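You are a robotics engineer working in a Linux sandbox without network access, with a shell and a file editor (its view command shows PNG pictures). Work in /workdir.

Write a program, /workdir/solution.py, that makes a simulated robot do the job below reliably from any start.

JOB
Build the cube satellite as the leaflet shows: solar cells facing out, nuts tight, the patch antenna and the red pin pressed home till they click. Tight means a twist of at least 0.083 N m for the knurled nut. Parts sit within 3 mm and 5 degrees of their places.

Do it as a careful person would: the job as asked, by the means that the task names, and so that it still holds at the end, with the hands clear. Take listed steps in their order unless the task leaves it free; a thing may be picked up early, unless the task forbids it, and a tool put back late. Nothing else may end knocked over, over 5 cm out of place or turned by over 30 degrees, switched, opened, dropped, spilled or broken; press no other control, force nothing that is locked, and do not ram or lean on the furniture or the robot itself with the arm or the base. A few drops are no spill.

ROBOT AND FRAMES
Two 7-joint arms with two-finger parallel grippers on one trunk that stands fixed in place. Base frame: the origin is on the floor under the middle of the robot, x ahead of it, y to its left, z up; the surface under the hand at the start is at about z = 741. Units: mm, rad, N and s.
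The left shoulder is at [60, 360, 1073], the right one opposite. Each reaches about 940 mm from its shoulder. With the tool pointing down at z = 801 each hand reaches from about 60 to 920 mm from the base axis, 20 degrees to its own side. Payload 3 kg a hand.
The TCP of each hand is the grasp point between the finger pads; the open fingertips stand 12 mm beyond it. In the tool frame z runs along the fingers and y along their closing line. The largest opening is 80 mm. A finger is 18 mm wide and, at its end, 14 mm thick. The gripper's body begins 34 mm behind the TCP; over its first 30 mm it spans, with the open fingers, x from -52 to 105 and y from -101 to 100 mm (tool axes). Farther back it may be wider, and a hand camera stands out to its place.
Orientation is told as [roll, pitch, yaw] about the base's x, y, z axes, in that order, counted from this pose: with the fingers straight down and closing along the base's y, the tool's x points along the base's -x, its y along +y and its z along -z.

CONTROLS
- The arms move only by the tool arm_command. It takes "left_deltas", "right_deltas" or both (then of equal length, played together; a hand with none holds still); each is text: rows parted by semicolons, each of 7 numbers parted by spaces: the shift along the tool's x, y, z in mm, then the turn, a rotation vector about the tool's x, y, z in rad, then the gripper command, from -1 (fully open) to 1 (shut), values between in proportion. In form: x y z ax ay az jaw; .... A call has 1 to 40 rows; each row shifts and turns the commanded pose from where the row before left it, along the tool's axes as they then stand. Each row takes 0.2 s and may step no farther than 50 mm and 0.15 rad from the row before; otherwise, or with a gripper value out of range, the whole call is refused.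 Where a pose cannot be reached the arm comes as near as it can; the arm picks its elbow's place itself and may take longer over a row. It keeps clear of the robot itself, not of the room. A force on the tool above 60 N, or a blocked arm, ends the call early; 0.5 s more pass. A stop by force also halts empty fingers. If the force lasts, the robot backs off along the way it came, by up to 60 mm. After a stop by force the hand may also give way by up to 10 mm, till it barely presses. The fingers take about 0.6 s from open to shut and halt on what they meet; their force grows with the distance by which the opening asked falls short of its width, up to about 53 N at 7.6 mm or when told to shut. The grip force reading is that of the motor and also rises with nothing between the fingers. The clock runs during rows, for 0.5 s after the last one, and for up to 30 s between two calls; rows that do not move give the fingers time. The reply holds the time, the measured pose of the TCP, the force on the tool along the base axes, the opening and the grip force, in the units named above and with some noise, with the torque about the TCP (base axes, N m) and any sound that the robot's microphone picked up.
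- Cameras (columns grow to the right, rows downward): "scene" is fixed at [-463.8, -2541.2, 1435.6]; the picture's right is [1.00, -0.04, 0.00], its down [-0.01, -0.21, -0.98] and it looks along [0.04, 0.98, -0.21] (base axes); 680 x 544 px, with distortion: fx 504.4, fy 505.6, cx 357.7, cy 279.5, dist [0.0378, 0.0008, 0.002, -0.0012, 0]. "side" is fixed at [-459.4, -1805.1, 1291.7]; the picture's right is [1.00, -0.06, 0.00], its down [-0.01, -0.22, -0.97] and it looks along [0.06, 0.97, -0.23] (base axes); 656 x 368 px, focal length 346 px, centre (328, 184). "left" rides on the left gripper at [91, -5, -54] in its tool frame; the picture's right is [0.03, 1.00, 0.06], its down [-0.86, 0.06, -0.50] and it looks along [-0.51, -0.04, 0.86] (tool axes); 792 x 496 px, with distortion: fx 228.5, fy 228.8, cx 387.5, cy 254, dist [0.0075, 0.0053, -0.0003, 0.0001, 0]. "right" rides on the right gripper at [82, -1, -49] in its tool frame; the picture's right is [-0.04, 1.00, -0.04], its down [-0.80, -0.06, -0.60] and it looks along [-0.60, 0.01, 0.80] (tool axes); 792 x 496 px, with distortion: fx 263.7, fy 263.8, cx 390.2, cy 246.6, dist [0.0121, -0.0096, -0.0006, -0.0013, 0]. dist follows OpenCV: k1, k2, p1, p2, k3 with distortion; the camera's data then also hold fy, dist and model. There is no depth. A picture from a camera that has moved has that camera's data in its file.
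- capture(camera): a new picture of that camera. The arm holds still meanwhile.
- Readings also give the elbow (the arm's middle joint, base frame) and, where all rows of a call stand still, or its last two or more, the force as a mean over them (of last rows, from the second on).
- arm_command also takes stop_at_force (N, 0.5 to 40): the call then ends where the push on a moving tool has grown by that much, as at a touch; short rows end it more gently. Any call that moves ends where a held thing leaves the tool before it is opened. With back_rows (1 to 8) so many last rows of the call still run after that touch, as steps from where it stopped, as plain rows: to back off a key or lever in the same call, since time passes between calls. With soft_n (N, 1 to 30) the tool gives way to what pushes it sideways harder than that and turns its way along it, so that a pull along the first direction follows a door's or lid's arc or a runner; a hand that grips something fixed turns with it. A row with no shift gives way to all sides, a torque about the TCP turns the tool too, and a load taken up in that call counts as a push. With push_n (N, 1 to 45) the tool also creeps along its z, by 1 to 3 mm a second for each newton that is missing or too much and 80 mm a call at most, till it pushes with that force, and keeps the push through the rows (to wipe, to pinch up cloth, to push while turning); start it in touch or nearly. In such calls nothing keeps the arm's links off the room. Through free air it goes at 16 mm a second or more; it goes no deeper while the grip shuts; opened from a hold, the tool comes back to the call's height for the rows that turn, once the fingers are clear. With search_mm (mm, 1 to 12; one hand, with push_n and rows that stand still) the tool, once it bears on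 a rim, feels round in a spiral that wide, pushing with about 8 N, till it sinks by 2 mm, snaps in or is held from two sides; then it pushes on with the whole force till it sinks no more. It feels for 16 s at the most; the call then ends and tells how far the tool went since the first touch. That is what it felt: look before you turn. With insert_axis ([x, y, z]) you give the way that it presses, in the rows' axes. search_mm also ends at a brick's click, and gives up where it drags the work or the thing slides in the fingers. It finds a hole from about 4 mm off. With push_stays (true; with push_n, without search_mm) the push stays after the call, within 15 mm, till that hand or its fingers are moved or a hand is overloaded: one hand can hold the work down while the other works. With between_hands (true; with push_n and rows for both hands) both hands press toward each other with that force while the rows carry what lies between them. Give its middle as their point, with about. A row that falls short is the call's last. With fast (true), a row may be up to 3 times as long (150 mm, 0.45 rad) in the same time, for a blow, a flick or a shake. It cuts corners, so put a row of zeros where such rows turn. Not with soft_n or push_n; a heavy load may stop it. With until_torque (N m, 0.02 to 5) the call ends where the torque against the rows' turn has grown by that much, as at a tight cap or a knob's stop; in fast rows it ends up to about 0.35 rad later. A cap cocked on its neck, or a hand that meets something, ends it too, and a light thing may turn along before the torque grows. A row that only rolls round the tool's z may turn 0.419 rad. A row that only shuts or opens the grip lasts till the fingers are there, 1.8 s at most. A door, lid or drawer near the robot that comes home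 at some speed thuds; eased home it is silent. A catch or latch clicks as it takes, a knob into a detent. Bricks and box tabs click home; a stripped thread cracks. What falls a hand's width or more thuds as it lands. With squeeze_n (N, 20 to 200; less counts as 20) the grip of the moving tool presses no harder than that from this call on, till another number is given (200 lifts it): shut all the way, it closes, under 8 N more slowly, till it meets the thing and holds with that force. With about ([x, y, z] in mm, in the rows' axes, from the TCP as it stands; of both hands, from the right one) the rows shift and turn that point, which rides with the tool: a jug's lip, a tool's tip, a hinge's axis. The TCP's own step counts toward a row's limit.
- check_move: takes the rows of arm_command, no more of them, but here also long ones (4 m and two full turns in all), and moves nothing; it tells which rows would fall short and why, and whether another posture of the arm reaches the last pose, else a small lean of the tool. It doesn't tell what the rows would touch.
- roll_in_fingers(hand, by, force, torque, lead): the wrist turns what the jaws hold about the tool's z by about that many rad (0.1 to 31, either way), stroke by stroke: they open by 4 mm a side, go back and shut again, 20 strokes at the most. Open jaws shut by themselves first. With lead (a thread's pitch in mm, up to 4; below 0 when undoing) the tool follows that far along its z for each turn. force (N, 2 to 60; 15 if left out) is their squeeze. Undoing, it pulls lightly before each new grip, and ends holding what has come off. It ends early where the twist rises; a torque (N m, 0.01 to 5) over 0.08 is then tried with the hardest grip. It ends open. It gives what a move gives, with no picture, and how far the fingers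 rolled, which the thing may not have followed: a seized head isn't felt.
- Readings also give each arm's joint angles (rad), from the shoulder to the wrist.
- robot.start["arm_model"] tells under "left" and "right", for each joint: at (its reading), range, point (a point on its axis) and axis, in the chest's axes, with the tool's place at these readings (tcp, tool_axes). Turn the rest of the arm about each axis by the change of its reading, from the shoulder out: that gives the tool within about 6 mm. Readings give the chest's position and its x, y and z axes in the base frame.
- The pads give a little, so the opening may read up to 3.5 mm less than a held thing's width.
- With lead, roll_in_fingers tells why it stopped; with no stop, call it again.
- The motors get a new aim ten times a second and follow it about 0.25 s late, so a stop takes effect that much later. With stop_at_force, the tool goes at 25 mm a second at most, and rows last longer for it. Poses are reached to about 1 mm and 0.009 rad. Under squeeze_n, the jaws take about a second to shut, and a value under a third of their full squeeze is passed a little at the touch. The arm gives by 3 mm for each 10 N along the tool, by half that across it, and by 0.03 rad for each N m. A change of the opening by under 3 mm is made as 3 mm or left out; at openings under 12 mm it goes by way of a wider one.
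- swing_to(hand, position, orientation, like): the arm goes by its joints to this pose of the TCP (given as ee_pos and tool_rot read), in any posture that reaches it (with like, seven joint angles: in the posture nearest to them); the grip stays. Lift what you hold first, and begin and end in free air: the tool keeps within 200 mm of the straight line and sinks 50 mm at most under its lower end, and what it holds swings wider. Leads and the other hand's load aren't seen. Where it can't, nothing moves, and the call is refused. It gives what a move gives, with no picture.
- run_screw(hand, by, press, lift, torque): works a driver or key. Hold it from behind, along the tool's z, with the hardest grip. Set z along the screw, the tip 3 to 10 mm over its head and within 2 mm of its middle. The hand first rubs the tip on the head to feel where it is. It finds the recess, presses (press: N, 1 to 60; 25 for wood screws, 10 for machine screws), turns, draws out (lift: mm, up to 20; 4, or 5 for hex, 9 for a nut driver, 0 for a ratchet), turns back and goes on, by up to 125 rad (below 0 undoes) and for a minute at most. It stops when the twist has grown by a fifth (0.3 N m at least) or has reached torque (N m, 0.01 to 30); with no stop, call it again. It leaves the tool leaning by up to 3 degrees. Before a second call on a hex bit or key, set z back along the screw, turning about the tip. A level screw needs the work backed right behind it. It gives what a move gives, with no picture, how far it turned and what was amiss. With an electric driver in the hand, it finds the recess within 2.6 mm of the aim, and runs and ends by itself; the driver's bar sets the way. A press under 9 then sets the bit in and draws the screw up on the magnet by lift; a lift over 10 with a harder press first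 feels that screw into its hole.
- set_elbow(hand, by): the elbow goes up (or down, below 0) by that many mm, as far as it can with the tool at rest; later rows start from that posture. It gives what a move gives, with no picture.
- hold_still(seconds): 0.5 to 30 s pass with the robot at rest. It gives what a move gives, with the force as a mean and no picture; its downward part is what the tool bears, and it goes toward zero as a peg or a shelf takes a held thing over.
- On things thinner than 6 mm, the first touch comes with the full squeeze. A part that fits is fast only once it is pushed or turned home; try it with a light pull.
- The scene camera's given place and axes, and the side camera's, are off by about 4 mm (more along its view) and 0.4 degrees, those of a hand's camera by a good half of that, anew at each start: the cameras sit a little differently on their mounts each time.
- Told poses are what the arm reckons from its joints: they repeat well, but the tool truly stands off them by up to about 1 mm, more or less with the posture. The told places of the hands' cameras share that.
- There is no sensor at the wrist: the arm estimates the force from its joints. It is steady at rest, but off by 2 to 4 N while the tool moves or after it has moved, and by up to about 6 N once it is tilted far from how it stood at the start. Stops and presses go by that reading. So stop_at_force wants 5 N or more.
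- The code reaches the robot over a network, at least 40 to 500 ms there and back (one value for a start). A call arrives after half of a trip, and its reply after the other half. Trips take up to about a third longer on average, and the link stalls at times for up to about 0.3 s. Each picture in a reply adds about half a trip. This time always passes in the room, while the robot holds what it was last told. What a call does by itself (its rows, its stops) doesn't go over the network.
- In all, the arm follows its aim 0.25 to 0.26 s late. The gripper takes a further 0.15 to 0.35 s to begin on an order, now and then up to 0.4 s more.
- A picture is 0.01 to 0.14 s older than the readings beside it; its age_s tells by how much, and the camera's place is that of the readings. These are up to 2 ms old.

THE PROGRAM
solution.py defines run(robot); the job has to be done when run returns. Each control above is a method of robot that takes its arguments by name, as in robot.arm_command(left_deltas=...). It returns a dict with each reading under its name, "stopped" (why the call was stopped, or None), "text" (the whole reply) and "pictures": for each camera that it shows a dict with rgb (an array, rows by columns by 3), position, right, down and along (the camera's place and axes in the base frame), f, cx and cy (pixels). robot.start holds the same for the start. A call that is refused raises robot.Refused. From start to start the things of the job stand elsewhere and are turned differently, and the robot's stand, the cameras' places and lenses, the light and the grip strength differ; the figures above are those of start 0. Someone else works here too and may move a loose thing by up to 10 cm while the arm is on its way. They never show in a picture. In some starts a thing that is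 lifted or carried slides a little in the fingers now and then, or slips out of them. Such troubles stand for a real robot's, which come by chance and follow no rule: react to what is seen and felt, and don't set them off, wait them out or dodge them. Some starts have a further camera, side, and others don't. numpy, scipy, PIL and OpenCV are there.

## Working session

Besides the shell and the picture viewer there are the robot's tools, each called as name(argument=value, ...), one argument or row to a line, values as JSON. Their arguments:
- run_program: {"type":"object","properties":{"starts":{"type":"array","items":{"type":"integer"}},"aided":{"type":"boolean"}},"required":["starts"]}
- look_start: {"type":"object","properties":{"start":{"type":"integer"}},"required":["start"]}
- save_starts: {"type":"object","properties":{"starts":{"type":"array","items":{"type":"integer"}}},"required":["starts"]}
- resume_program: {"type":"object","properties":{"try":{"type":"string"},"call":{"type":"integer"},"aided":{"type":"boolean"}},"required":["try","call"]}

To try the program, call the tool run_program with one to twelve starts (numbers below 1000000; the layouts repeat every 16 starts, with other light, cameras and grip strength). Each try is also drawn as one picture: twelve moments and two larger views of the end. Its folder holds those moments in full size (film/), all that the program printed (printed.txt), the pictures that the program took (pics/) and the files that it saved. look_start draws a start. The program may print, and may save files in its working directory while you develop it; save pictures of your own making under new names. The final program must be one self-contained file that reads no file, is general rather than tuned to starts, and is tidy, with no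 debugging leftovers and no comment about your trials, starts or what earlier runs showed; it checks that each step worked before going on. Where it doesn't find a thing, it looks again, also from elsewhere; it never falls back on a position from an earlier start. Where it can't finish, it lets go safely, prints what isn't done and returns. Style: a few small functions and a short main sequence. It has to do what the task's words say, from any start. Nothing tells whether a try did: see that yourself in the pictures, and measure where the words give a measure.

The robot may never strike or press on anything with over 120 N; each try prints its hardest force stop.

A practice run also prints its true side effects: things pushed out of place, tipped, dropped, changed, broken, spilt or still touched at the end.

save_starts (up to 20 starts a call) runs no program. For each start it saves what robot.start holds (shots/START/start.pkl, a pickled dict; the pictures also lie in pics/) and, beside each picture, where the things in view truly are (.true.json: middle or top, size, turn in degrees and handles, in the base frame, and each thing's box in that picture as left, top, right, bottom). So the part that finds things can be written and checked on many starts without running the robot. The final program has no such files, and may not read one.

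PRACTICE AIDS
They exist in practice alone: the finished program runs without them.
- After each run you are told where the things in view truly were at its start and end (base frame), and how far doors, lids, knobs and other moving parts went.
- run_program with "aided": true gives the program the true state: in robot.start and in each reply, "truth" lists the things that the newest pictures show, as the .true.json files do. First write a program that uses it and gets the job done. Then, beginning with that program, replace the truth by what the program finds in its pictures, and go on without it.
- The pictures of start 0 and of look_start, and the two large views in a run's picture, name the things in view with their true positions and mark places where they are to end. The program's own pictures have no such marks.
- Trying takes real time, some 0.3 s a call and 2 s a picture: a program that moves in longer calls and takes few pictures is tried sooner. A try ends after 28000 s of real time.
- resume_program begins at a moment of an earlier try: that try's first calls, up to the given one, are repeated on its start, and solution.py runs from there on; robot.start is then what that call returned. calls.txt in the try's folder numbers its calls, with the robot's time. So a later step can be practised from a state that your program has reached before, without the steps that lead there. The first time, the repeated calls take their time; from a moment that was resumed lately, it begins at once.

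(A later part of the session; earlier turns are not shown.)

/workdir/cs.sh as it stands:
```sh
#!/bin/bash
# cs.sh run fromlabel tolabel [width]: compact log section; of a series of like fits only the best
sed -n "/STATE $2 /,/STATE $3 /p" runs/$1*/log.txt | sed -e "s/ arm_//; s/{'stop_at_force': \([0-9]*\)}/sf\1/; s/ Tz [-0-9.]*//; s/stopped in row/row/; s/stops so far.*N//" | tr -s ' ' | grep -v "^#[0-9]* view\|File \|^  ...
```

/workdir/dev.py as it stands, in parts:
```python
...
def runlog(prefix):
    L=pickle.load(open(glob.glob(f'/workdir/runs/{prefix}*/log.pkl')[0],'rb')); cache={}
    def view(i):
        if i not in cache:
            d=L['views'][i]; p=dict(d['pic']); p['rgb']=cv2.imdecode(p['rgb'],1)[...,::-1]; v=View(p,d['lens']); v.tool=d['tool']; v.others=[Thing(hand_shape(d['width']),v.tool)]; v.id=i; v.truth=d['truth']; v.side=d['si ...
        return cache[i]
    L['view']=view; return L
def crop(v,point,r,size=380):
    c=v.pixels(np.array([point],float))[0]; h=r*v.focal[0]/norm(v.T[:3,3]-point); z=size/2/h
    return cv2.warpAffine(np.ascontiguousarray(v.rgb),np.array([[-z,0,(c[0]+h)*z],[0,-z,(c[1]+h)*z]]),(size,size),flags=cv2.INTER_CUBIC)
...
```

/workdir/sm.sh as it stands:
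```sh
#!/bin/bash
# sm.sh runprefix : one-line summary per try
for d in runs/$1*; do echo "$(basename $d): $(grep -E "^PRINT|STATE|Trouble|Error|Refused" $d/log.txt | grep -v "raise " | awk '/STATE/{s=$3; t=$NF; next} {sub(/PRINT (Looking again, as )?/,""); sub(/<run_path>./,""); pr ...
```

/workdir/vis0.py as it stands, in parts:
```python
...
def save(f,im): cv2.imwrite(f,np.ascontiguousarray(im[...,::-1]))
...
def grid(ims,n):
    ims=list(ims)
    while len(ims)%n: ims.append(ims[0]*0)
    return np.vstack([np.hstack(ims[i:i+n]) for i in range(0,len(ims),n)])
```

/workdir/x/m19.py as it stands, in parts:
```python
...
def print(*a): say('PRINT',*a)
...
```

run_program(
  starts=[92,95,96,107,108,94,97,98,99,100,101,102],
  aided=true,
)

```text
start 92: the program ran to its end; ended at 1086 s after 447 calls; force stops 0; side effects: none; picture: runs/043_start92/film.png
truly, at the start (base frame, mm): satellite frame middle [699.0, 77.0, 800.0], turned 110.0 degrees; battery board middle [750.0, 293.0, 756.0], turned -90.0 degrees; spacer bar middle [814.0, -236.0, 755.0], turned 102.0 degrees; spacer bar middle [858.0, -269.0, 755.0], turned 82.0 degrees; computer board middle [626.0, 449.0, 756.0], turned -60.0 degrees; spacer bar middle [843.0, -319.0, 755.0], turned 126.0 degrees; spacer bar middle [869.0, -365.0, 755.0], turned 118.0 degrees; radio board middle [604.0, 320.0, 749.0], turned 113.0 degrees; antenna deck middle [757.0, 460.0, 765.0], turned 153.0 degrees; solar panel middle [763.0, -67.0, 788.0], turned -98.0 degrees; solar panel middle [797.0, -71.0, 788.0], turned -98.0 degrees; solar panel middle [832.0, -76.0, 788.0], turned -98.0 degrees; solar panel middle [866.0, -81.0, 788.0], turned -98.0 degrees; knurled nut middle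 [760.0, -252.0, 749.0], turned 16.0 degrees; knurled nut middle [796.0, -302.0, 749.0], turned 113.0 degrees; knurled nut middle [794.0, -331.0, 749.0], turned 59.0 degrees
truly, at the end (base frame, mm): satellite frame middle [602.0, 143.0, 800.0], turned 96.0 degrees; battery board middle [602.0, 143.0, 773.0], turned 96.0 degrees; computer board middle [601.0, 143.0, 803.0], turned 95.0 degrees; spacer bar middle [595.0, 175.0, 804.0], turned 96.0 degrees; radio board middle [602.0, 143.0, 826.0], turned 96.0 degrees; antenna deck middle [601.0, 142.0, 844.0], turned 96.0 degrees; solar panel middle [597.0, 189.0, 800.0], turned -174.0 degrees; solar panel middle [555.0, 138.0, 800.0], turned -84.0 degrees; solar panel middle [606.0, 97.0, 800.0], turned 6.0 degrees; solar panel middle [648.0, 148.0, 800.0], turned 96.0 degrees; knurled nut middle [575.0, 107.0, 863.0], turned 112.0 degrees; knurled nut middle [624.0, 178.0, 863.0], turned 59.0 degrees; knurled nut middle [565.0, 172.0, 863.0], turned 155.0 degrees; knurled nut middle [635.0, 113.0, 863.0], turned -151.0 degrees; patch antenna middle [601.0, 142.0, 869.0], turned -174.0 degrees; safety pin middle [637.0, 146.0, 860.0], turned -116.0 degrees
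done

start 95: the program ran to its end; ended at 953 s after 435 calls; force stops 0; side effects: none; picture: runs/043_start95/film.png
truly, at the start (base frame, mm): satellite frame middle [626.0, -138.0, 807.0], turned 1.0 degrees; battery board middle [845.0, -328.0, 763.0], turned 172.0 degrees; spacer bar middle [772.0, 307.0, 762.0], turned -80.0 degrees; spacer bar middle [821.0, 287.0, 762.0], turned 128.0 degrees; computer board middle [817.0, -501.0, 763.0], turned -97.0 degrees; spacer bar middle [855.0, 252.0, 762.0], turned 155.0 degrees; spacer bar middle [886.0, 213.0, 762.0], turned -5.0 degrees; radio board middle [707.0, -467.0, 757.0], turned -16.0 degrees; antenna deck middle [674.0, -326.0, 773.0], turned -41.0 degrees; solar panel middle [784.0, -124.0, 795.0], turned -97.0 degrees; solar panel middle [817.0, -128.0, 795.0], turned -97.0 degrees; solar panel middle [851.0, -132.0, 795.0], turned -97.0 degrees; solar panel middle [885.0, -136.0, 795.0], turned -97.0 degrees; knurled nut middle [727.0, 243.0, 757.0], turned -154.0 degrees; knurled nut middle [764.0, 207.0, 757.0], turned -17.0 degrees; knurled nut middle [786.0, 182.0, 757.0], turned 165.0 degrees
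truly, at the end (base frame, mm): satellite frame middle [681.0, 18.0, 807.0], turned -45.0 degrees; battery board middle [681.0, 18.0, 780.0], turned -45.0 degrees; spacer bar middle [658.0, 41.0, 782.0], turned 135.0 degrees; spacer bar middle [707.0, -2.0, 782.0], turned -44.0 degrees; computer board middle [681.0, 18.0, 810.0], turned -45.0 degrees; spacer bar middle [658.0, 41.0, 811.0], turned 135.0 degrees; spacer bar middle [706.0, -1.0, 811.0], turned -45.0 degrees; radio board middle [681.0, 18.0, 832.0], turned -45.0 degrees; antenna deck middle [681.0, 18.0, 850.0], turned -45.0 degrees; solar panel middle [649.0, -14.0, 807.0], turned -45.0 degrees; solar panel middle [648.0, 51.0, 807.0], turned -135.0 degrees; solar panel middle [713.0, 51.0, 807.0], turned 135.0 degrees; solar panel middle [713.0, -14.0, 807.0], turned 45.0 degrees; knurled nut middle [678.0, 62.0, 868.0], turned 161.0 degrees; knurled nut middle [727.0, 19.0, 868.0], turned -63.0 degrees; knurled nut middle [637.0, 20.0, 868.0], turned 122.0 degrees
done

start 96: the program ran to its end; ended at 1102 s after 481 calls; force stops 0; side effects: none; picture: runs/043_start96/film.png
truly, at the start (base frame, mm): satellite frame middle [645.0, -115.0, 804.0], turned 92.0 degrees; battery board middle [829.0, 164.0, 759.0], turned -17.0 degrees; spacer bar middle [718.0, -256.0, 759.0], turned -68.0 degrees; spacer bar middle [726.0, -283.0, 759.0], turned -68.0 degrees; computer board middle [681.0, 295.0, 759.0], turned 168.0 degrees; spacer bar middle [731.0, -333.0, 759.0], turned 94.0 degrees; spacer bar middle [702.0, -382.0, 759.0], turned 117.0 degrees; radio board middle [675.0, 128.0, 753.0], turned 116.0 degrees; antenna deck middle [812.0, 284.0, 769.0], turned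 80.0 degrees; solar panel middle [818.0, -105.0, 792.0], turned -99.0 degrees; solar panel middle [852.0, -110.0, 792.0], turned -99.0 degrees; solar panel middle [886.0, -116.0, 792.0], turned -99.0 degrees; solar panel middle [919.0, -121.0, 792.0], turned -99.0 degrees; knurled nut middle [654.0, -253.0, 754.0], turned -36.0 degrees; knurled nut middle [642.0, -310.0, 754.0], turned 131.0 degrees; knurled nut middle [663.0, -342.0, 754.0], turned -165.0 degrees
truly, at the end (base frame, mm): satellite frame middle [620.0, -20.0, 804.0], turned 91.0 degrees; battery board middle [620.0, -20.0, 777.0], turned 91.0 degrees; spacer bar middle [620.0, -53.0, 808.0], turned -89.0 degrees; spacer bar middle [615.0, 11.0, 808.0], turned -89.0 degrees; computer board middle [620.0, -20.0, 806.0], turned 91.0 degrees; spacer bar middle [616.0, 12.0, 778.0], turned 91.0 degrees; spacer bar middle [621.0, -53.0, 778.0], turned 91.0 degrees; radio board middle [621.0, -20.0, 829.0], turned 91.0 degrees; antenna deck middle [620.0, -20.0, 847.0], turned 91.0 degrees; solar panel middle [619.0, 25.0, 804.0], turned -179.0 degrees; solar panel middle [574.0, -21.0, 804.0], turned -89.0 degrees; solar panel middle [621.0, -66.0, 804.0], turned 1.0 degrees; solar panel middle [666.0, -20.0, 804.0], turned 91.0 degrees; knurled nut middle [587.0, 11.0, 866.0], turned 54.0 degrees; knurled nut middle [592.0, -53.0, 866.0], turned -47.0 degrees; knurled nut middle [650.0, -52.0, 866.0], turned -74.0 degrees
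done

start 107: the program ran to its end; ended at 1029 s after 423 calls; force stops 0; side effects: none; picture: runs/043_start107/film.png
truly, at the start (base frame, mm): satellite frame middle [695.0, 53.0, 813.0], turned -28.0 degrees; battery board middle [675.0, 418.0, 768.0], turned 26.0 degrees; spacer bar middle [828.0, -247.0, 767.0], turned 86.0 degrees; spacer bar middle [860.0, -290.0, 767.0], turned -98.0 degrees; computer board middle [823.0, 264.0, 768.0], turned 37.0 degrees; spacer bar middle [851.0, -328.0, 767.0], turned -89.0 degrees; spacer bar middle [869.0, -370.0, 767.0], turned -113.0 degrees; radio board middle [686.0, 281.0, 761.0], turned -168.0 degrees; antenna deck middle [840.0, 411.0, 778.0], turned -49.0 degrees; solar panel middle [713.0, -125.0, 801.0], turned -88.0 degrees; solar panel middle [748.0, -124.0, 801.0], turned -88.0 degrees; solar panel middle [783.0, -122.0, 801.0], turned -88.0 degrees; solar panel middle [818.0, -121.0, 801.0], turned -88.0 degrees; knurled nut middle [766.0, -266.0, 761.0], turned -64.0 degrees; knurled nut middle [784.0, -302.0, 761.0], turned 151.0 degrees; knurled nut middle [775.0, -340.0, 761.0], turned -162.0 degrees
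truly, at the end (base frame, mm): satellite frame middle [671.0, 39.0, 813.0], turned 2.0 degrees; battery board middle [671.0, 38.0, 786.0], turned 2.0 degrees; spacer bar middle [703.0, 44.0, 817.0], turned 3.0 degrees; spacer bar middle [704.0, 44.0, 787.0], turned 2.0 degrees; computer board middle [670.0, 39.0, 816.0], turned 2.0 degrees; spacer bar middle [638.0, 37.0, 787.0], turned 3.0 degrees; spacer bar middle [638.0, 37.0, 817.0], turned -177.0 degrees; radio board middle [670.0, 39.0, 839.0], turned 2.0 degrees; antenna deck middle [671.0, 39.0, 857.0], turned 2.0 degrees; solar panel middle [673.0, -8.0, 813.0], turned 2.0 degrees; solar panel middle [669.0, 86.0, 813.0], turned -178.0 degrees; solar panel middle [624.0, 37.0, 813.0], turned -88.0 degrees; solar panel middle [718.0, 40.0, 813.0], turned 92.0 degrees; knurled nut middle [702.0, 74.0, 876.0], turned -59.0 degrees; knurled nut middle [704.0, 14.0, 876.0], turned 153.0 degrees; knurled nut middle [639.0, 8.0, 876.0], turned -159.0 degrees
done

start 108: the program ran to its end; ended at 984 s after 426 calls; force stops 0; side effects: none; picture: runs/043_start108/film.png
truly, at the start (base frame, mm): satellite frame middle [700.0, 77.0, 800.0], turned 110.0 degrees; battery board middle [750.0, 293.0, 756.0], turned -90.0 degrees; spacer bar middle [813.0, -236.0, 755.0], turned 102.0 degrees; spacer bar middle [858.0, -269.0, 755.0], turned 82.0 degrees; computer board middle [626.0, 449.0, 756.0], turned -60.0 degrees; spacer bar middle [843.0, -319.0, 755.0], turned 126.0 degrees; spacer bar middle [869.0, -365.0, 755.0], turned 118.0 degrees; radio board middle [604.0, 320.0, 749.0], turned 113.0 degrees; antenna deck middle [757.0, 460.0, 765.0], turned 153.0 degrees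; solar panel middle [763.0, -67.0, 788.0], turned -98.0 degrees; solar panel middle [797.0, -72.0, 788.0], turned -98.0 degrees; solar panel middle [832.0, -76.0, 788.0], turned -98.0 degrees; solar panel middle [866.0, -81.0, 788.0], turned -98.0 degrees; knurled nut middle [760.0, -252.0, 749.0], turned 16.0 degrees; knurled nut middle [796.0, -302.0, 749.0], turned 113.0 degrees; knurled nut middle [794.0, -331.0, 749.0], turned 59.0 degrees
truly, at the end (base frame, mm): satellite frame middle [600.0, 137.0, 800.0], turned 94.0 degrees; battery board middle [601.0, 137.0, 773.0], turned 94.0 degrees; computer board middle [601.0, 137.0, 803.0], turned 94.0 degrees; radio board middle [600.0, 137.0, 826.0], turned 94.0 degrees; antenna deck middle [600.0, 137.0, 844.0], turned 94.0 degrees; solar panel middle [596.0, 184.0, 800.0], turned -175.0 degrees; solar panel middle [554.0, 134.0, 800.0], turned -86.0 degrees; solar panel middle [604.0, 91.0, 800.0], turned 4.0 degrees; solar panel middle [646.0, 141.0, 800.0], turned 94.0 degrees; knurled nut middle [573.0, 102.0, 863.0], turned 112.0 degrees; knurled nut middle [623.0, 172.0, 863.0], turned -153.0 degrees; knurled nut middle [564.0, 167.0, 863.0], turned 153.0 degrees; knurled nut middle [632.0, 107.0, 863.0], turned -153.0 degrees; patch antenna middle [600.0, 137.0, 868.0], turned 95.0 degrees; safety pin middle [635.0, 140.0, 859.0], turned -116.0 degrees; pink kit tray middle [686.0, 376.0, 743.0], turned -90.0 degrees
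done

start 94: the program ran to its end; ended at 1000 s after 428 calls; force stops 0; side effects: none; picture: runs/043_start94/film.png
truly, at the start (base frame, mm): satellite frame middle [885.0, -21.0, 809.0], turned 66.0 degrees; battery board middle [794.0, 177.0, 765.0], turned 82.0 degrees; spacer bar middle [779.0, -411.0, 764.0], turned 28.0 degrees; spacer bar middle [754.0, -445.0, 764.0], turned 39.0 degrees; computer board middle [667.0, 317.0, 765.0], turned -46.0 degrees; spacer bar middle [720.0, -462.0, 764.0], turned 15.0 degrees; spacer bar middle [680.0, -505.0, 764.0], turned 31.0 degrees; radio board middle [675.0, 188.0, 759.0], turned -54.0 degrees; antenna deck middle [812.0, 288.0, 775.0], turned -20.0 degrees; solar panel middle [773.0, -223.0, 797.0], turned -73.0 degrees; solar panel middle [806.0, -213.0, 797.0], turned -73.0 degrees; solar panel middle [838.0, -203.0, 797.0], turned -73.0 degrees; solar panel middle [870.0, -193.0, 797.0], turned -73.0 degrees; knurled nut middle [727.0, -387.0, 759.0], turned -116.0 degrees; knurled nut middle [703.0, -410.0, 759.0], turned -82.0 degrees; knurled nut middle [676.0, -404.0, 759.0], turned -70.0 degrees
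truly, at the end (base frame, mm): satellite frame middle [679.0, -29.0, 809.0], turned 81.0 degrees; battery board middle [680.0, -28.0, 783.0], turned 81.0 degrees; computer board middle [679.0, -29.0, 811.0], turned 81.0 degrees; radio board middle [680.0, -29.0, 834.0], turned 81.0 degrees; antenna deck middle [680.0, -29.0, 852.0], turned 81.0 degrees; solar panel middle [687.0, 16.0, 809.0], turned 171.0 degrees; solar panel middle [635.0, -21.0, 809.0], turned -99.0 degrees; solar panel middle [672.0, -74.0, 809.0], turned -9.0 degrees; solar panel middle [724.0, -36.0, 809.0], turned 81.0 degrees; knurled nut middle [703.0, -65.0, 870.0], turned -36.0 degrees; knurled nut middle [709.0, -2.0, 870.0], turned 40.0 degrees; knurled nut middle [652.0, 8.0, 870.0], turned 10.0 degrees; knurled nut middle [646.0, -56.0, 870.0], turned 75.0 degrees; patch antenna middle [680.0, -29.0, 876.0], turned -99.0 degrees; safety pin middle [714.0, -35.0, 867.0], turned -34.0 degrees; black kit tray middle [706.0, -422.0, 753.0], turned -137.0 degrees
done

start 97: the program ran to its end; ended at 1248 s after 487 calls; force stops 0; side effects: none; picture: runs/043_start97/film.png
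truly, at the start (base frame, mm): satellite frame middle [641.0, 29.0, 812.0], turned -172.0 degrees; battery board middle [814.0, 366.0, 768.0], turned 49.0 degrees; spacer bar middle [734.0, -137.0, 767.0], turned -72.0 degrees; spacer bar middle [743.0, -183.0, 767.0], turned -98.0 degrees; computer board middle [777.0, 506.0, 768.0], turned -169.0 degrees; spacer bar middle [782.0, -231.0, 767.0], turned 111.0 degrees; spacer bar middle [769.0, -269.0, 767.0], turned 128.0 degrees; radio board middle [700.0, 311.0, 761.0], turned -114.0 degrees; antenna deck middle [670.0, 446.0, 777.0], turned -69.0 degrees; solar panel middle [798.0, 31.0, 800.0], turned -86.0 degrees; solar panel middle [832.0, 33.0, 800.0], turned -86.0 degrees; solar panel middle [866.0, 35.0, 800.0], turned -86.0 degrees; solar panel middle [901.0, 38.0, 800.0], turned -86.0 degrees; knurled nut middle [680.0, -147.0, 761.0], turned -99.0 degrees; knurled nut middle [670.0, -204.0, 761.0], turned -104.0 degrees; knurled nut middle [704.0, -237.0, 761.0], turned 151.0 degrees
truly, at the end (base frame, mm): satellite frame middle [621.0, -30.0, 812.0], turned -173.0 degrees; battery board middle [620.0, -31.0, 785.0], turned -173.0 degrees; spacer bar middle [589.0, -39.0, 816.0], turned 7.0 degrees; spacer bar middle [653.0, -26.0, 786.0], turned 7.0 degrees; computer board middle [621.0, -30.0, 815.0], turned -173.0 degrees; spacer bar middle [653.0, -27.0, 816.0], turned -173.0 degrees; spacer bar middle [589.0, -39.0, 786.0], turned -173.0 degrees; radio board middle [621.0, -31.0, 838.0], turned -173.0 degrees; antenna deck middle [621.0, -30.0, 856.0], turned -173.0 degrees; solar panel middle [615.0, 15.0, 812.0], turned -173.0 degrees; solar panel middle [575.0, -36.0, 812.0], turned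 -83.0 degrees; solar panel middle [627.0, -76.0, 812.0], turned 7.0 degrees; solar panel middle [666.0, -25.0, 812.0], turned 97.0 degrees; knurled nut middle [593.0, -68.0, 873.0], turned 118.0 degrees; knurled nut middle [657.0, -56.0, 873.0], turned 88.0 degrees; knurled nut middle [649.0, 3.0, 873.0], turned -19.0 degrees
done

start 98: the program ran to its end; ended at 920 s after 366 calls; force stops 0; side effects: none; picture: runs/043_start98/film.png
truly, at the start (base frame, mm): satellite frame middle [837.0, 9.0, 797.0], turned -30.0 degrees; battery board middle [873.0, 294.0, 754.0], turned -13.0 degrees; spacer bar middle [809.0, -275.0, 753.0], turned 68.0 degrees; spacer bar middle [810.0, -304.0, 753.0], turned -116.0 degrees; computer board middle [857.0, 419.0, 754.0], turned -151.0 degrees; spacer bar middle [815.0, -338.0, 753.0], turned -109.0 degrees; spacer bar middle [800.0, -401.0, 753.0], turned -147.0 degrees; radio board middle [770.0, 246.0, 747.0], turned 104.0 degrees; antenna deck middle [741.0, 400.0, 763.0], turned 93.0 degrees; solar panel middle [707.0, -152.0, 785.0], turned -100.0 degrees; solar panel middle [740.0, -158.0, 785.0], turned -100.0 degrees; solar panel middle [773.0, -164.0, 785.0], turned -100.0 degrees; solar panel middle [806.0, -169.0, 785.0], turned -100.0 degrees; knurled nut middle [749.0, -239.0, 748.0], turned 167.0 degrees; knurled nut middle [711.0, -315.0, 748.0], turned -73.0 degrees; knurled nut middle [736.0, -338.0, 748.0], turned 24.0 degrees
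truly, at the end (base frame, mm): satellite frame middle [681.0, 20.0, 797.0], turned -1.0 degrees; battery board middle [681.0, 20.0, 771.0], turned 0.0 degrees; spacer bar middle [649.0, 20.0, 801.0], turned 0.0 degrees; spacer bar middle [713.0, 23.0, 772.0], turned 180.0 degrees; computer board middle [681.0, 20.0, 799.0], turned 0.0 degrees; spacer bar middle [712.0, 23.0, 801.0], turned 179.0 degrees; spacer bar middle [649.0, 20.0, 772.0], turned 0.0 degrees; radio board middle [681.0, 20.0, 822.0], turned 0.0 degrees; antenna deck middle [680.0, 20.0, 840.0], turned -1.0 degrees; solar panel middle [681.0, -25.0, 797.0], turned 0.0 degrees; solar panel middle [681.0, 65.0, 797.0], turned 179.0 degrees; solar panel middle [636.0, 21.0, 797.0], turned -91.0 degrees; solar panel middle [726.0, 19.0, 797.0], turned 89.0 degrees; knurled nut middle [712.0, -5.0, 857.0], turned 166.0 degrees; knurled nut middle [649.0, 49.0, 857.0], turned -73.0 degrees; knurled nut middle [649.0, -9.0, 857.0], turned 22.0 degrees
done

start 99: the program ran to its end; ended at 742 s after 292 calls; force stops 0; side effects: none; picture: runs/043_start99/film.png
truly, at the start (base frame, mm): satellite frame middle [782.0, 80.0, 809.0], turned -107.0 degrees; battery board middle [788.0, -414.0, 765.0], turned -172.0 degrees; spacer bar middle [792.0, 275.0, 765.0], turned 147.0 degrees; spacer bar middle [755.0, 303.0, 765.0], turned -180.0 degrees; computer board middle [789.0, -287.0, 765.0], turned 130.0 degrees; spacer bar middle [713.0, 297.0, 765.0], turned -21.0 degrees; spacer bar middle [659.0, 287.0, 765.0], turned -180.0 degrees; radio board middle [646.0, -399.0, 759.0], turned -42.0 degrees; antenna deck middle [668.0, -274.0, 775.0], turned -93.0 degrees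; solar panel middle [732.0, -65.0, 797.0], turned -101.0 degrees; solar panel middle [765.0, -72.0, 797.0], turned -101.0 degrees; solar panel middle [798.0, -79.0, 797.0], turned -101.0 degrees; solar panel middle [831.0, -85.0, 797.0], turned -101.0 degrees; knurled nut middle [800.0, 349.0, 760.0], turned 58.0 degrees; knurled nut middle [753.0, 365.0, 760.0], turned -104.0 degrees; knurled nut middle [700.0, 354.0, 760.0], turned -12.0 degrees
truly, at the end (base frame, mm): satellite frame middle [649.0, 91.0, 809.0], turned -91.0 degrees; battery board middle [648.0, 91.0, 782.0], turned -91.0 degrees; spacer bar middle [652.0, 59.0, 812.0], turned -91.0 degrees; spacer bar middle [650.0, 123.0, 812.0], turned 89.0 degrees; computer board middle [649.0, 91.0, 811.0], turned -92.0 degrees; spacer bar middle [652.0, 59.0, 784.0], turned 89.0 degrees; spacer bar middle [650.0, 123.0, 784.0], turned 89.0 degrees; radio board middle [649.0, 90.0, 833.0], turned -91.0 degrees; antenna deck middle [668.0, -274.0, 775.0], turned -93.0 degrees; solar panel middle [718.0, -82.0, 797.0], turned -149.0 degrees; solar panel middle [757.0, -95.0, 797.0], turned -149.0 degrees; solar panel middle [775.0, -124.0, 797.0], turned -149.0 degrees; solar panel middle [793.0, -152.0, 797.0], turned -149.0 degrees; knurled nut middle [800.0, 349.0, 760.0], turned 58.0 degrees; knurled nut middle [753.0, 365.0, 760.0], turned -104.0 degrees; knurled nut middle [700.0, 354.0, 760.0], turned -12.0 degrees
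STOPPED the troubles do not end

start 100: the program ran to its end; ended at 840 s after 403 calls; force stops 0; side effects: none; picture: runs/043_start100/film.png
truly, at the start (base frame, mm): satellite frame middle [668.0, 68.0, 792.0], turned 22.0 degrees; battery board middle [735.0, 299.0, 750.0], turned 101.0 degrees; spacer bar middle [765.0, -185.0, 749.0], turned 128.0 degrees; spacer bar middle [769.0, -242.0, 749.0], turned -1.0 degrees; computer board middle [724.0, 412.0, 750.0], turned -169.0 degrees; spacer bar middle [831.0, -268.0, 749.0], turned 130.0 degrees; spacer bar middle [861.0, -296.0, 749.0], turned 105.0 degrees; radio board middle [598.0, 287.0, 743.0], turned 76.0 degrees; antenna deck middle [600.0, 404.0, 759.0], turned 51.0 degrees; solar panel middle [752.0, -47.0, 781.0], turned -73.0 degrees; solar panel middle [784.0, -38.0, 781.0], turned -73.0 degrees; solar panel middle [815.0, -28.0, 781.0], turned -73.0 degrees; solar panel middle [846.0, -19.0, 781.0], turned -73.0 degrees; knurled nut middle [722.0, -246.0, 744.0], turned 103.0 degrees; knurled nut middle [740.0, -301.0, 744.0], turned -123.0 degrees; knurled nut middle [767.0, -337.0, 744.0], turned 2.0 degrees
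truly, at the end (base frame, mm): satellite frame middle [619.0, 98.0, 792.0], turned 7.0 degrees; battery board middle [619.0, 98.0, 766.0], turned 7.0 degrees; computer board middle [618.0, 98.0, 795.0], turned 7.0 degrees; spacer bar middle [588.0, 94.0, 796.0], turned -172.0 degrees; radio board middle [619.0, 98.0, 816.0], turned 7.0 degrees; antenna deck middle [619.0, 97.0, 834.0], turned 7.0 degrees; solar panel middle [624.0, 54.0, 792.0], turned 7.0 degrees; solar panel middle [613.0, 141.0, 792.0], turned -173.0 degrees; solar panel middle [575.0, 92.0, 792.0], turned -83.0 degrees; knurled nut middle [584.0, 122.0, 852.0], turned 110.0 degrees; knurled nut middle [645.0, 133.0, 852.0], turned -115.0 degrees; knurled nut middle [592.0, 66.0, 852.0], turned 13.0 degrees; knurled nut middle [652.0, 78.0, 852.0], turned -21.0 degrees; patch antenna middle [619.0, 97.0, 857.0], turned 8.0 degrees; safety pin middle [623.0, 64.0, 848.0], turned -167.0 degrees; pink kit tray middle [671.0, 350.0, 738.0], turned -88.0 degrees
done

start 101: the program ran to its end; ended at 972 s after 395 calls; force stops 0; side effects: none; picture: runs/043_start101/film.png
truly, at the start (base frame, mm): satellite frame middle [705.0, 78.0, 812.0], turned -111.0 degrees; battery board middle [791.0, 274.0, 768.0], turned 91.0 degrees; spacer bar middle [781.0, -252.0, 767.0], turned 78.0 degrees; spacer bar middle [790.0, -285.0, 767.0], turned 88.0 degrees; computer board middle [646.0, 391.0, 768.0], turned -179.0 degrees; spacer bar middle [785.0, -324.0, 767.0], turned 73.0 degrees; spacer bar middle [800.0, -367.0, 767.0], turned 101.0 degrees; radio board middle [659.0, 270.0, 762.0], turned -27.0 degrees; antenna deck middle [771.0, 393.0, 778.0], turned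 66.0 degrees; solar panel middle [761.0, -71.0, 801.0], turned -93.0 degrees; solar panel middle [795.0, -73.0, 801.0], turned -93.0 degrees; solar panel middle [829.0, -75.0, 801.0], turned -93.0 degrees; solar panel middle [863.0, -77.0, 801.0], turned -93.0 degrees; knurled nut middle [718.0, -216.0, 762.0], turned 132.0 degrees; knurled nut middle [700.0, -260.0, 762.0], turned 116.0 degrees; knurled nut middle [707.0, -307.0, 762.0], turned 43.0 degrees
truly, at the end (base frame, mm): satellite frame middle [654.0, 70.0, 812.0], turned -82.0 degrees; battery board middle [654.0, 70.0, 786.0], turned -83.0 degrees; spacer bar middle [663.0, 39.0, 787.0], turned -83.0 degrees; spacer bar middle [650.0, 102.0, 816.0], turned -82.0 degrees; computer board middle [655.0, 70.0, 815.0], turned -82.0 degrees; spacer bar middle [649.0, 102.0, 787.0], turned -83.0 degrees; spacer bar middle [662.0, 39.0, 816.0], turned -82.0 degrees; radio board middle [655.0, 70.0, 838.0], turned -82.0 degrees; antenna deck middle [654.0, 70.0, 856.0], turned -82.0 degrees; solar panel middle [609.0, 64.0, 812.0], turned -82.0 degrees; solar panel middle [660.0, 25.0, 812.0], turned 8.0 degrees; solar panel middle [648.0, 116.0, 812.0], turned -172.0 degrees; solar panel middle [700.0, 77.0, 812.0], turned 98.0 degrees; knurled nut middle [633.0, 35.0, 874.0], turned 50.0 degrees; knurled nut middle [679.0, 106.0, 874.0], turned 93.0 degrees; knurled nut middle [691.0, 43.0, 874.0], turned -10.0 degrees
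done

start 102: the program ran to its end; ended at 869 s after 391 calls; force stops 0; side effects: none; picture: runs/043_start102/film.png
truly, at the start (base frame, mm): satellite frame middle [688.0, 39.0, 809.0], turned -88.0 degrees; battery board middle [886.0, 323.0, 767.0], turned -74.0 degrees; spacer bar middle [830.0, -350.0, 767.0], turned 102.0 degrees; spacer bar middle [809.0, -387.0, 767.0], turned 66.0 degrees; computer board middle [889.0, 186.0, 767.0], turned -55.0 degrees; spacer bar middle [782.0, -433.0, 767.0], turned -88.0 degrees; spacer bar middle [805.0, -471.0, 767.0], turned -55.0 degrees; radio board middle [747.0, 202.0, 761.0], turned -33.0 degrees; antenna deck middle [764.0, 367.0, 776.0], turned -2.0 degrees; solar panel middle [715.0, -170.0, 798.0], turned -94.0 degrees; solar panel middle [747.0, -172.0, 798.0], turned -94.0 degrees; solar panel middle [780.0, -174.0, 798.0], turned -94.0 degrees; solar panel middle [812.0, -177.0, 798.0], turned -94.0 degrees; knurled nut middle [762.0, -332.0, 762.0], turned -23.0 degrees; knurled nut middle [750.0, -363.0, 762.0], turned 69.0 degrees; knurled nut middle [737.0, -391.0, 762.0], turned 107.0 degrees
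truly, at the end (base frame, mm): satellite frame middle [680.0, 12.0, 809.0], turned -104.0 degrees; battery board middle [681.0, 12.0, 784.0], turned -104.0 degrees; spacer bar middle [677.0, -19.0, 813.0], turned -104.0 degrees; spacer bar middle [677.0, -19.0, 785.0], turned -104.0 degrees; computer board middle [681.0, 12.0, 811.0], turned -103.0 degrees; spacer bar middle [688.0, 41.0, 785.0], turned 77.0 degrees; spacer bar middle [688.0, 42.0, 813.0], turned 76.0 degrees; antenna deck middle [681.0, 12.0, 850.0], turned -104.0 degrees; solar panel middle [638.0, 22.0, 809.0], turned -104.0 degrees; solar panel middle [670.0, -31.0, 809.0], turned -14.0 degrees; solar panel middle [691.0, 54.0, 809.0], turned 166.0 degrees; solar panel middle [723.0, 2.0, 809.0], turned 76.0 degrees; knurled nut middle [650.0, -12.0, 867.0], turned -124.0 degrees; knurled nut middle [661.0, 48.0, 867.0], turned -58.0 degrees; knurled nut middle [704.0, -25.0, 867.0], turned 4.0 degrees; knurled nut middle [715.0, 35.0, 867.0], turned 144.0 degrees
done
```

```bash
cd /workdir; ./sm.sh 043 | cut -c1-480; ./cs.sh 043_start99 step6 zzz 160 | head -50
```

```text
043_start100: [step2] Trouble: the computer board is not where it was expected; [step17] done; real 1219
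043_start101: [step17] done; real 1713
043_start102: [step17] done; real 1306
043_start107: [step10] Trouble: a thing slipped from the fingers; [step15] Trouble: the fingers met something at the red pin; [step16] Trouble: the patch antenna is not where it was expected; [step17] rack left; [step17] done; [step17] Not done: putting the rack back; real 1371
043_start108: [arranged] Trouble: the battery board is not where it was expected; [step10] Trouble: the antenna deck is not where it was expected; [step16] Trouble: the patch antenna is not where it was expected; [step17] done; real 1626
043_start92: [step2] Trouble: the computer board is not where it was expected; [step16] Trouble: the fingers met something at the patch antenna; [step16] Trouble: the fingers met something at the patch antenna; [step16] Trouble: the patch antenna is not where it was expected; [step17] done; real 1511
043_start94: [step13] Trouble: the knurled nut is not where it was expected; [step17] done; real 1488
043_start95: [survey] Trouble: the frame is not where it was expected; [step17] done; real 1646
043_start96: [step5] Trouble: the radio board is not where it was expected; [step17] done; real 1749
043_start97: [step2] Trouble: a thing slipped from the fingers; [step5] Trouble: the radio board is not where it was expected; [step17] done; real 1685
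043_start98: [step17] done; real 1199
043_start99: [step2] Trouble: a thing slipped from the fingers; [step6] Trouble: a thing slipped from the fingers; [step6] Trouble: the solar panel is not in its slot; [step6] Trouble: the solar panel is not in its slot; [step6] Trouble: the solar panel is not in its slot; [step6] Trouble: the solar panel is not in its slot; [step6] Trouble: the solar panel is not in its slot; [step6] STOPPED the troubles do not end; [step6] Not 
=== STATE step6 call 216 t 443.1 464.8 real 695
#217 r [737.5 -60.6 899.9] F [ 0.2 -0.3 -0.1] w 80.0 0.1 q0.8,0.1 
 fit 197 follow rack [53] sup 0.92 at [756.09 -92.86 747.44] -148.4 moved [0.8 0.53 0.01] [0. 0. 0.36]
 fit 209 next_panel solar panel [53] sup 0.80 at [739.99 -67.57 751.94] -148.5 moved [-1.05 -0.13 0.08] [-0.05 -0. -0.08]
#219 r [738.6 -65.2 886.3] F [-0.6 -0.2 0. ] w 32.0 0.1 q0.8,0.3 
#220 r [738.8 -65.8 866.5] F [ 0.1 -0.6 0.9] w 12.9 0.1 q0.9,0.3 
#221 r sf10 [738.6 -66.1 842.1] F [0.2 0.8 0.9] w 12.9 0.0 q0.9,0.3 
#222 r {'squeeze_n': 200} [738.7 -66.2 842.2] F [0.3 0.4 1.1] w 1.2 39.7 q0.9,0.3 
#223 r [738.9 -66.1 987.8] F [-0.8 0.6 -0.5] w 0.0 30.4 q0.7,0.3 row 4 (right hand): the held thing left the tool; the commanded pose is now the measured one
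PRINT Trouble: a thing slipped from the fingers
#224 r [ 418.6 -479.4 1079.9] F [ 0. -0.1 0. ] w 0.0 31.0 q-0.5,-0.0 
#225 l [ 725.4 382.5 1000.5] F [ 1.3 -0.4 -0.9] w 80.0 0.0 q0.8,-0.7 
#227 l [ 720.9 104.3 1017. ] F [1.9 2. 0.4] w 80.0 0.0 q0.9,-0.5 
#229 l [ 419.4 479.7 1079.3] F [-0.3 -1.3 -0.3] w 80.0 0.0 q-0.8,-0.8 
#230 r [ 685.2 -315.5 990.9] F [-1. 0. -0.2] w 0.0 31.0 q0.5,0.2 
#232 r [ 678.5 -36.2 1011.2] F [-1.2 0.3 0.7] w 0.0 30.7 q0.8,0.3 
#234 r [738.4 -60.9 899.9] F [-0.8 0.4 0.3] w 0.0 31.1 q0.8,0.1 
 fit 214 follow rack [58] sup 0.91 at [756.14 -93.27 747.17] -148.4 moved [ 1.17 0.54 -0.19] [ 0. -0. 0.13]
 fit 225 next_panel solar panel [58] sup 0.26 at [739.23 -68.67 751.59] -148.4 moved [ 0.01 0.03 -0.01] [ 0.03 0. -0.04]
PRINT Trouble: the solar panel is not in its slot
#236 r [ 737.8 -61.6 1000.5] F [-0.5 0.5 0.4] w 0.0 30.5 q0.7,0.1 
#237 r [ 419.4 -479.3 1080.8] F [-0.2 1.1 0.5] w 0.0 31.4 q-0.6,-0.3 
#238 l [725.1 284.3 997.3] F [ 1. -0.3 -1.1] w 80.0 0.0 q0.8,-0.7 
#240 l [ 684.9 23.3 1018.1] F [ 0.4 0.1 -1.4] w 80.0 0.1 q0.9,-0.6 
#242 l [ 419.8 480.3 1079.5] F [ 0.9 -2. -1.4] w 80.0 0.0 q-0.8,-0.9 
#243 l swin {'position': [420.0, 480.0, 1080.0], 'orientation': [0.0, -2.220446049250313e-16, 0.0], 'like': [0.204, -0.243, 0.141, 2.295, 0.038, 1.087, 0.325]} 
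#244 r [ 684. -415.7 993.1] F [-0.3 -0.2 0.8] w 0.0 31.0 q0.5,-0.2 
#246 r [ 676.9 -135.5 1008.9] F [-2. 0.5 0.6] w 0.0 31.4 q0.6,-0.0 
#248 r [737.4 -60.9 900.2] F [-0.1 0.4 0.2] w 0.0 31.4 q0.8,-0.2 
 fit 231 follow rack [63] sup 0.92 at [755.76 -93.15 747.41] -148.4 moved [ 1.31 0.8 -0.04] [0. 0. 0.12]
 fit 245 next_panel solar panel [63] sup 0.24 at [737.69 -69.23 751.84] -148.4 moved [-0.12 0. -0. ] [ 0.09 -0. 0. ]
PRINT Trouble: the solar panel is not in its slot
#250 r [ 737.3 -60. 1000.3] F [ 0.2 -1. 0.5] w 0.0 30.3 q0.7,-0.2 
#251 r [ 420.5 -480. 1079.1] F [ 0.1 -0.4 0.8] w 0.0 30.3 q-0.6,-0.5 
#252 l [724.9 484.2 998.1] F [ 0. -0.8 -2. ] w 80.0 0.2 q0.7,-0.3 
#254 l [ 720.3 203.7 1018.3] F [ 0.9 -1.7 -0.1] w 80.0 0.1 q0.7,-0.1 
#256 l [ 420.4 480.1 1080.3] F [ 1.6 -1.3 -0.2] w 80.0 0.1 q-0.6,-0.4 
#257 r [ 684.4 -215.2 991. ] F [-1.4 0.1 1.5] w 0.0 31.2 q0.6,-0.3 
#259 r [ 653.8 46.8 1010.8] F [-0.1 -0.2 1.2] w 0.0 31.1 q0.9,-0.2 
#261 r [737.5 -62. 900.7] F [-0.4 -0.7 0.4] w 0.0 31.3 q0.8,-0.4 
 fit 248 follow rack [68] sup 0.92 at [755.7 -92.9 747.52] -148.4 moved [ 1.18 -0.05 0.18] [0. 0. 0.07]
 fit 262 next_panel solar panel [68] sup 0.25 at [737.55 -69. 751.96] -148.4 moved [-0.05 -0.02 0.01] [ 0.02 -0. -0.02]
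PRINT Trouble: the solar panel is not in its slot
#263 r [737.8 -61. 999.7] F [-0.3 -0.5 1.2] w 0.0 30.6 q0.7,-0.5 
#264 r [ 419.3 -479.3 1080.6] F [0.1 0.1 0.7] w 0.0 31.2 q-0.7,-0.7 
#265 l [725. 183.8 998.7] F [ 0.2 -1.6 -1.4] w 80.0 0.1 q0.8,-0.1 
#267 l [ 650.8 -48.8 1018.2] F [ 0.9 0.6 -1.2] w 80.0 0.1 q0.9,-0.0 
#269 l [ 419.5 480.2 1080.2] F [ 0.7 -1.3 -2. ] w 80.0 0.1 q-0.6,-0.5 
#270 r [ 683.6 -514.7 991.9] F [-1.7 -0.4 0.3] w 0.0 30.3 q0.7,-0.8 
#272 r [ 420.3 -479. 1079.9] F [-1.7 0.6 0.1] w 0.0 31.2 q-0.7,-0.8 
```

```bash
cd /workdir; export OMP_NUM_THREADS=1; python3 - <<'E'
from dev import *
L=runlog('043_start99')
for t in L['view'](58).truth:
    if 'panel' in t['name'] or 'rack' in t['name']: print(t['name'],t['centre'],t['yaw'],t['tilt'],t['foot_top_z'])
p=np.array([725,-80,790.])
save('v/t.png',grid([crop(L['view'](i),p,110,400) for i in (53,58,55,57)],4))
E
./cs.sh 043_start92 step16 step17 150 | grep -v "w 79\.\|w 80\." | head -60
```

```text
solar panel [718.0, -82.0, 797.0] -149.0 1 [752.0, 842.0]
solar panel [757.0, -95.0, 797.0] -149.0 2 [752.0, 842.0]
solar panel [775.0, -124.0, 797.0] -149.0 2 [752.0, 842.0]
solar panel [793.0, -152.0, 797.0] -149.0 2 [752.0, 842.0]
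=== STATE step16 call 380 t 893.8 880.5 real 1323
#382 r [ 737. -362.8 799.9] F [ 0.6 -0.9 -0.2] w 65.3 0.1 q0.8,0.1 
 fit 507 follow patch antenna [79] sup 0.87 at [ 738.03 -361.93 740.5 ] 58.9 moved [ 0.79 -0.52 0.19] [ 0. -0. -0.95]
#384 r [ 738.5 -361.8 781.2] F [ 0.6 -0.1 -1. ] w 43.4 0.0 q0.8,0.1 
#385 r sf10 [ 738.7 -361.9 760. ] F [2.5 0.1 0.3] w 43.4 0.1 q0.9,0.1 row 2 (right hand): FORCE
PRINT Trouble: the fingers met something at the patch antenna
#386 r [ 738.2 -362.5 1000.4] F [ 0.2 1.3 -1.2] w 43.4 0.0 q0.5,0.2 
#387 r [ 420. -480.3 1079.7] F [ 1.3 0.8 -1. ] w 43.4 0.2 q-0.5,0.0 
#393 r [ 703.5 -307.1 986.8] F [ 2.3 0.9 -1.1] w 43.4 0.0 q0.6,0.3 
#395 r [ 694.1 -29.4 1006.3] F [ 1.1 0.9 -0.2] w 43.4 0.1 q0.9,0.3 
 fit 510 is_seen frame [81] sup 0.75 at [600.16 145.91 736.32] 95.3 moved [ 1.1 -0.46 -0. ] [-0. -0. -0.96]
#397 r [ 737. -362.6 799.9] F [ 2. 0.8 -1.2] w 65.3 0.2 q0.8,-0.0 
 fit 512 follow patch antenna [84] sup 0.86 at [ 737.64 -362.02 740.44] 59.2 moved [ 1.06 -0.45 0.1 ] [-0. 0. -1.51]
#399 r [ 738. -362.2 780.8] F [0.7 0.7 0.6] w 43.4 0.1 q0.8,-0.0 
#400 r sf10 [ 738.2 -362.2 759.9] F [ 0.7 -0.1 1.9] w 43.4 0.1 q0.8,0.0 row 2 (right hand): FORCE
PRINT Trouble: the fingers met something at the patch antenna
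#401 r [ 738.1 -362. 999.8] F [0.4 0.4 0.3] w 43.4 0.1 q0.5,-0.0 
#402 r [ 419.5 -478.6 1078.7] F [ 1.2 -0.2 -1.1] w 43.4 0.0 q-0.5,-0.2 
#408 r [ 704.1 -408.1 986.8] F [ 0.8 0.4 -2.1] w 43.4 0.0 q0.6,-0.1 
#410 r [ 698.6 -127.5 1005.9] F [ 1.8 -0.6 -1.2] w 43.4 0.0 q0.7,0.1 
 fit 515 is_seen frame [86] sup 0.70 at [600.94 146.22 736.27] 95.5 moved [ 0.75 -0.9 -0.02] [ 0. -0. -1.14]
#412 r [ 742.6 -360. 801. ] F [ 1.3 0.2 -0.7] w 64.4 0.1 q0.8,0.0 
 fit 517 follow patch antenna [89] sup 0.79 at [ 738.22 -362.2 740.46] 59.0 moved [ 0.73 -0.58 0.17] [-0. -0. -0.62]
#414 r [ 743.6 -359.5 780.2] F [ 0. 0.3 -1.3] w 42.5 0.0 q0.8,0.0 
#415 r sf10 [ 743.3 -359.4 755.7] F [ 0.9 -0.5 -0.3] w 42.5 0.0 q0.9,0.0 
#416 r {'squeeze_n': 200} [ 743.4 -359.4 755.9] F [ 1. -0.5 -0.3] w 27.4 57.1 q0.9,0.0 
#417 r [ 675.5 -482.2 777.1] F [ 0.5 0.5 -0.3] w 27.4 57.2 q0.7,-0.1 
#418 r sf10 [ 675.5 -481.4 751.9] F [1.2 1.7 1. ] w 27.2 56.7 q0.7,-0.1 
#419 r [ 675.3 -481.6 751.1] F [ 0.1 1.9 -1.4] w 42.1 0.0 q0.8,-0.1 
#420 r [ 674.7 -482.2 801.1] F [1.4 1.8 0.4] w 42.1 0.0 q0.6,-0.1 
 fit 519 follow patch antenna [90] sup 0.20 at [ 666.13 -482.63 736.22] 13.2 moved [-4.41 -1.57 -0.02] [-0. -0. -1.44]
PRINT Trouble: the patch antenna is not where it was expected
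 fit 522 is_seen frame [94] sup 0.70 at [601.27 143.84 736.36] 95.8 moved [-0.95 -0.48 -0.09] [-0. -0. -0.98]
#434 r [ 666.4 -481.4 796. ] F [0.7 0.9 0.2] w 55.1 0.1 q0.6,-0.2 
 fit 524 follow patch antenna [95] sup 0.78 at [ 666.84 -481.1 736.33] 0.6 moved [ 0.78 -0.32 0.14] [-0. 0. -0.64]
#436 r [ 667.3 -481.1 776.5] F [-0.4 1.7 0.2] w 32.9 0.1 q0.7,-0.2 
#437 r sf10 [ 666.9 -481.3 751.6] F [ 0.8 0.6 -0.3] w 32.9 0.1 q0.7,-0.2 
#438 r {'squeeze_n': 200} [ 666.9 -481.2 751.7] F [ 0.7 0.7 -0.3] w 24.1 57.5 q0.7,-0.2 
#439 r [601.8 145.5 903.2] F [ 1. -0.4 -0.3] w 24.1 58.2 q0.8,0.2 
 fit 525 firm patch antenna [96] sup 0.57 at [602.01 145.2 887.85] 96.5 moved [-0.26 -0.37 0.12] [-0.04 -0.01 0.03]
 fit 527 follow frame [96] sup 0.60 at [601.56 143.25 736.21] 95.9 moved [-1.58 -0.69 -0.23] [-0. 0. -0.95]
 fit 530 best_slid patch antenna [96] sup 0.60 at [600.92 145.19 887.62] 96.6 moved [-0.15 -0.37 -0.13] [ 0.68 -0.02 0.12]
#441 r [601.1 142.9 891.3] F [ 0.5 2.3 -1.5] w 24.1 58.4 q0.8,0.2 
#442 r sf12 [601.9 142.8 877.5] F [3.7 2.8 1.6] w 24.1 58.0 q0.8,0.2 heard: snap
#443 r [601.9 142.9 877.4] F [ 1.6 1. -0.7] w 33.1 0.1 q0.8,0.2 
#444 r [601.3 143. 926.4] F [1.5 1.6 0.7] w 33.1 0.0 q0.8,0.2 
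 true satellite frame [602.0, 143.0, 800.0] 96.0 0 [737.0, 864.0]
 true antenna deck [601.0, 142.0, 844.0] 96.0 0 [820.0, 869.0]
=== STATE step17 call 445 t 1029.9 1081.0 real 1511
```

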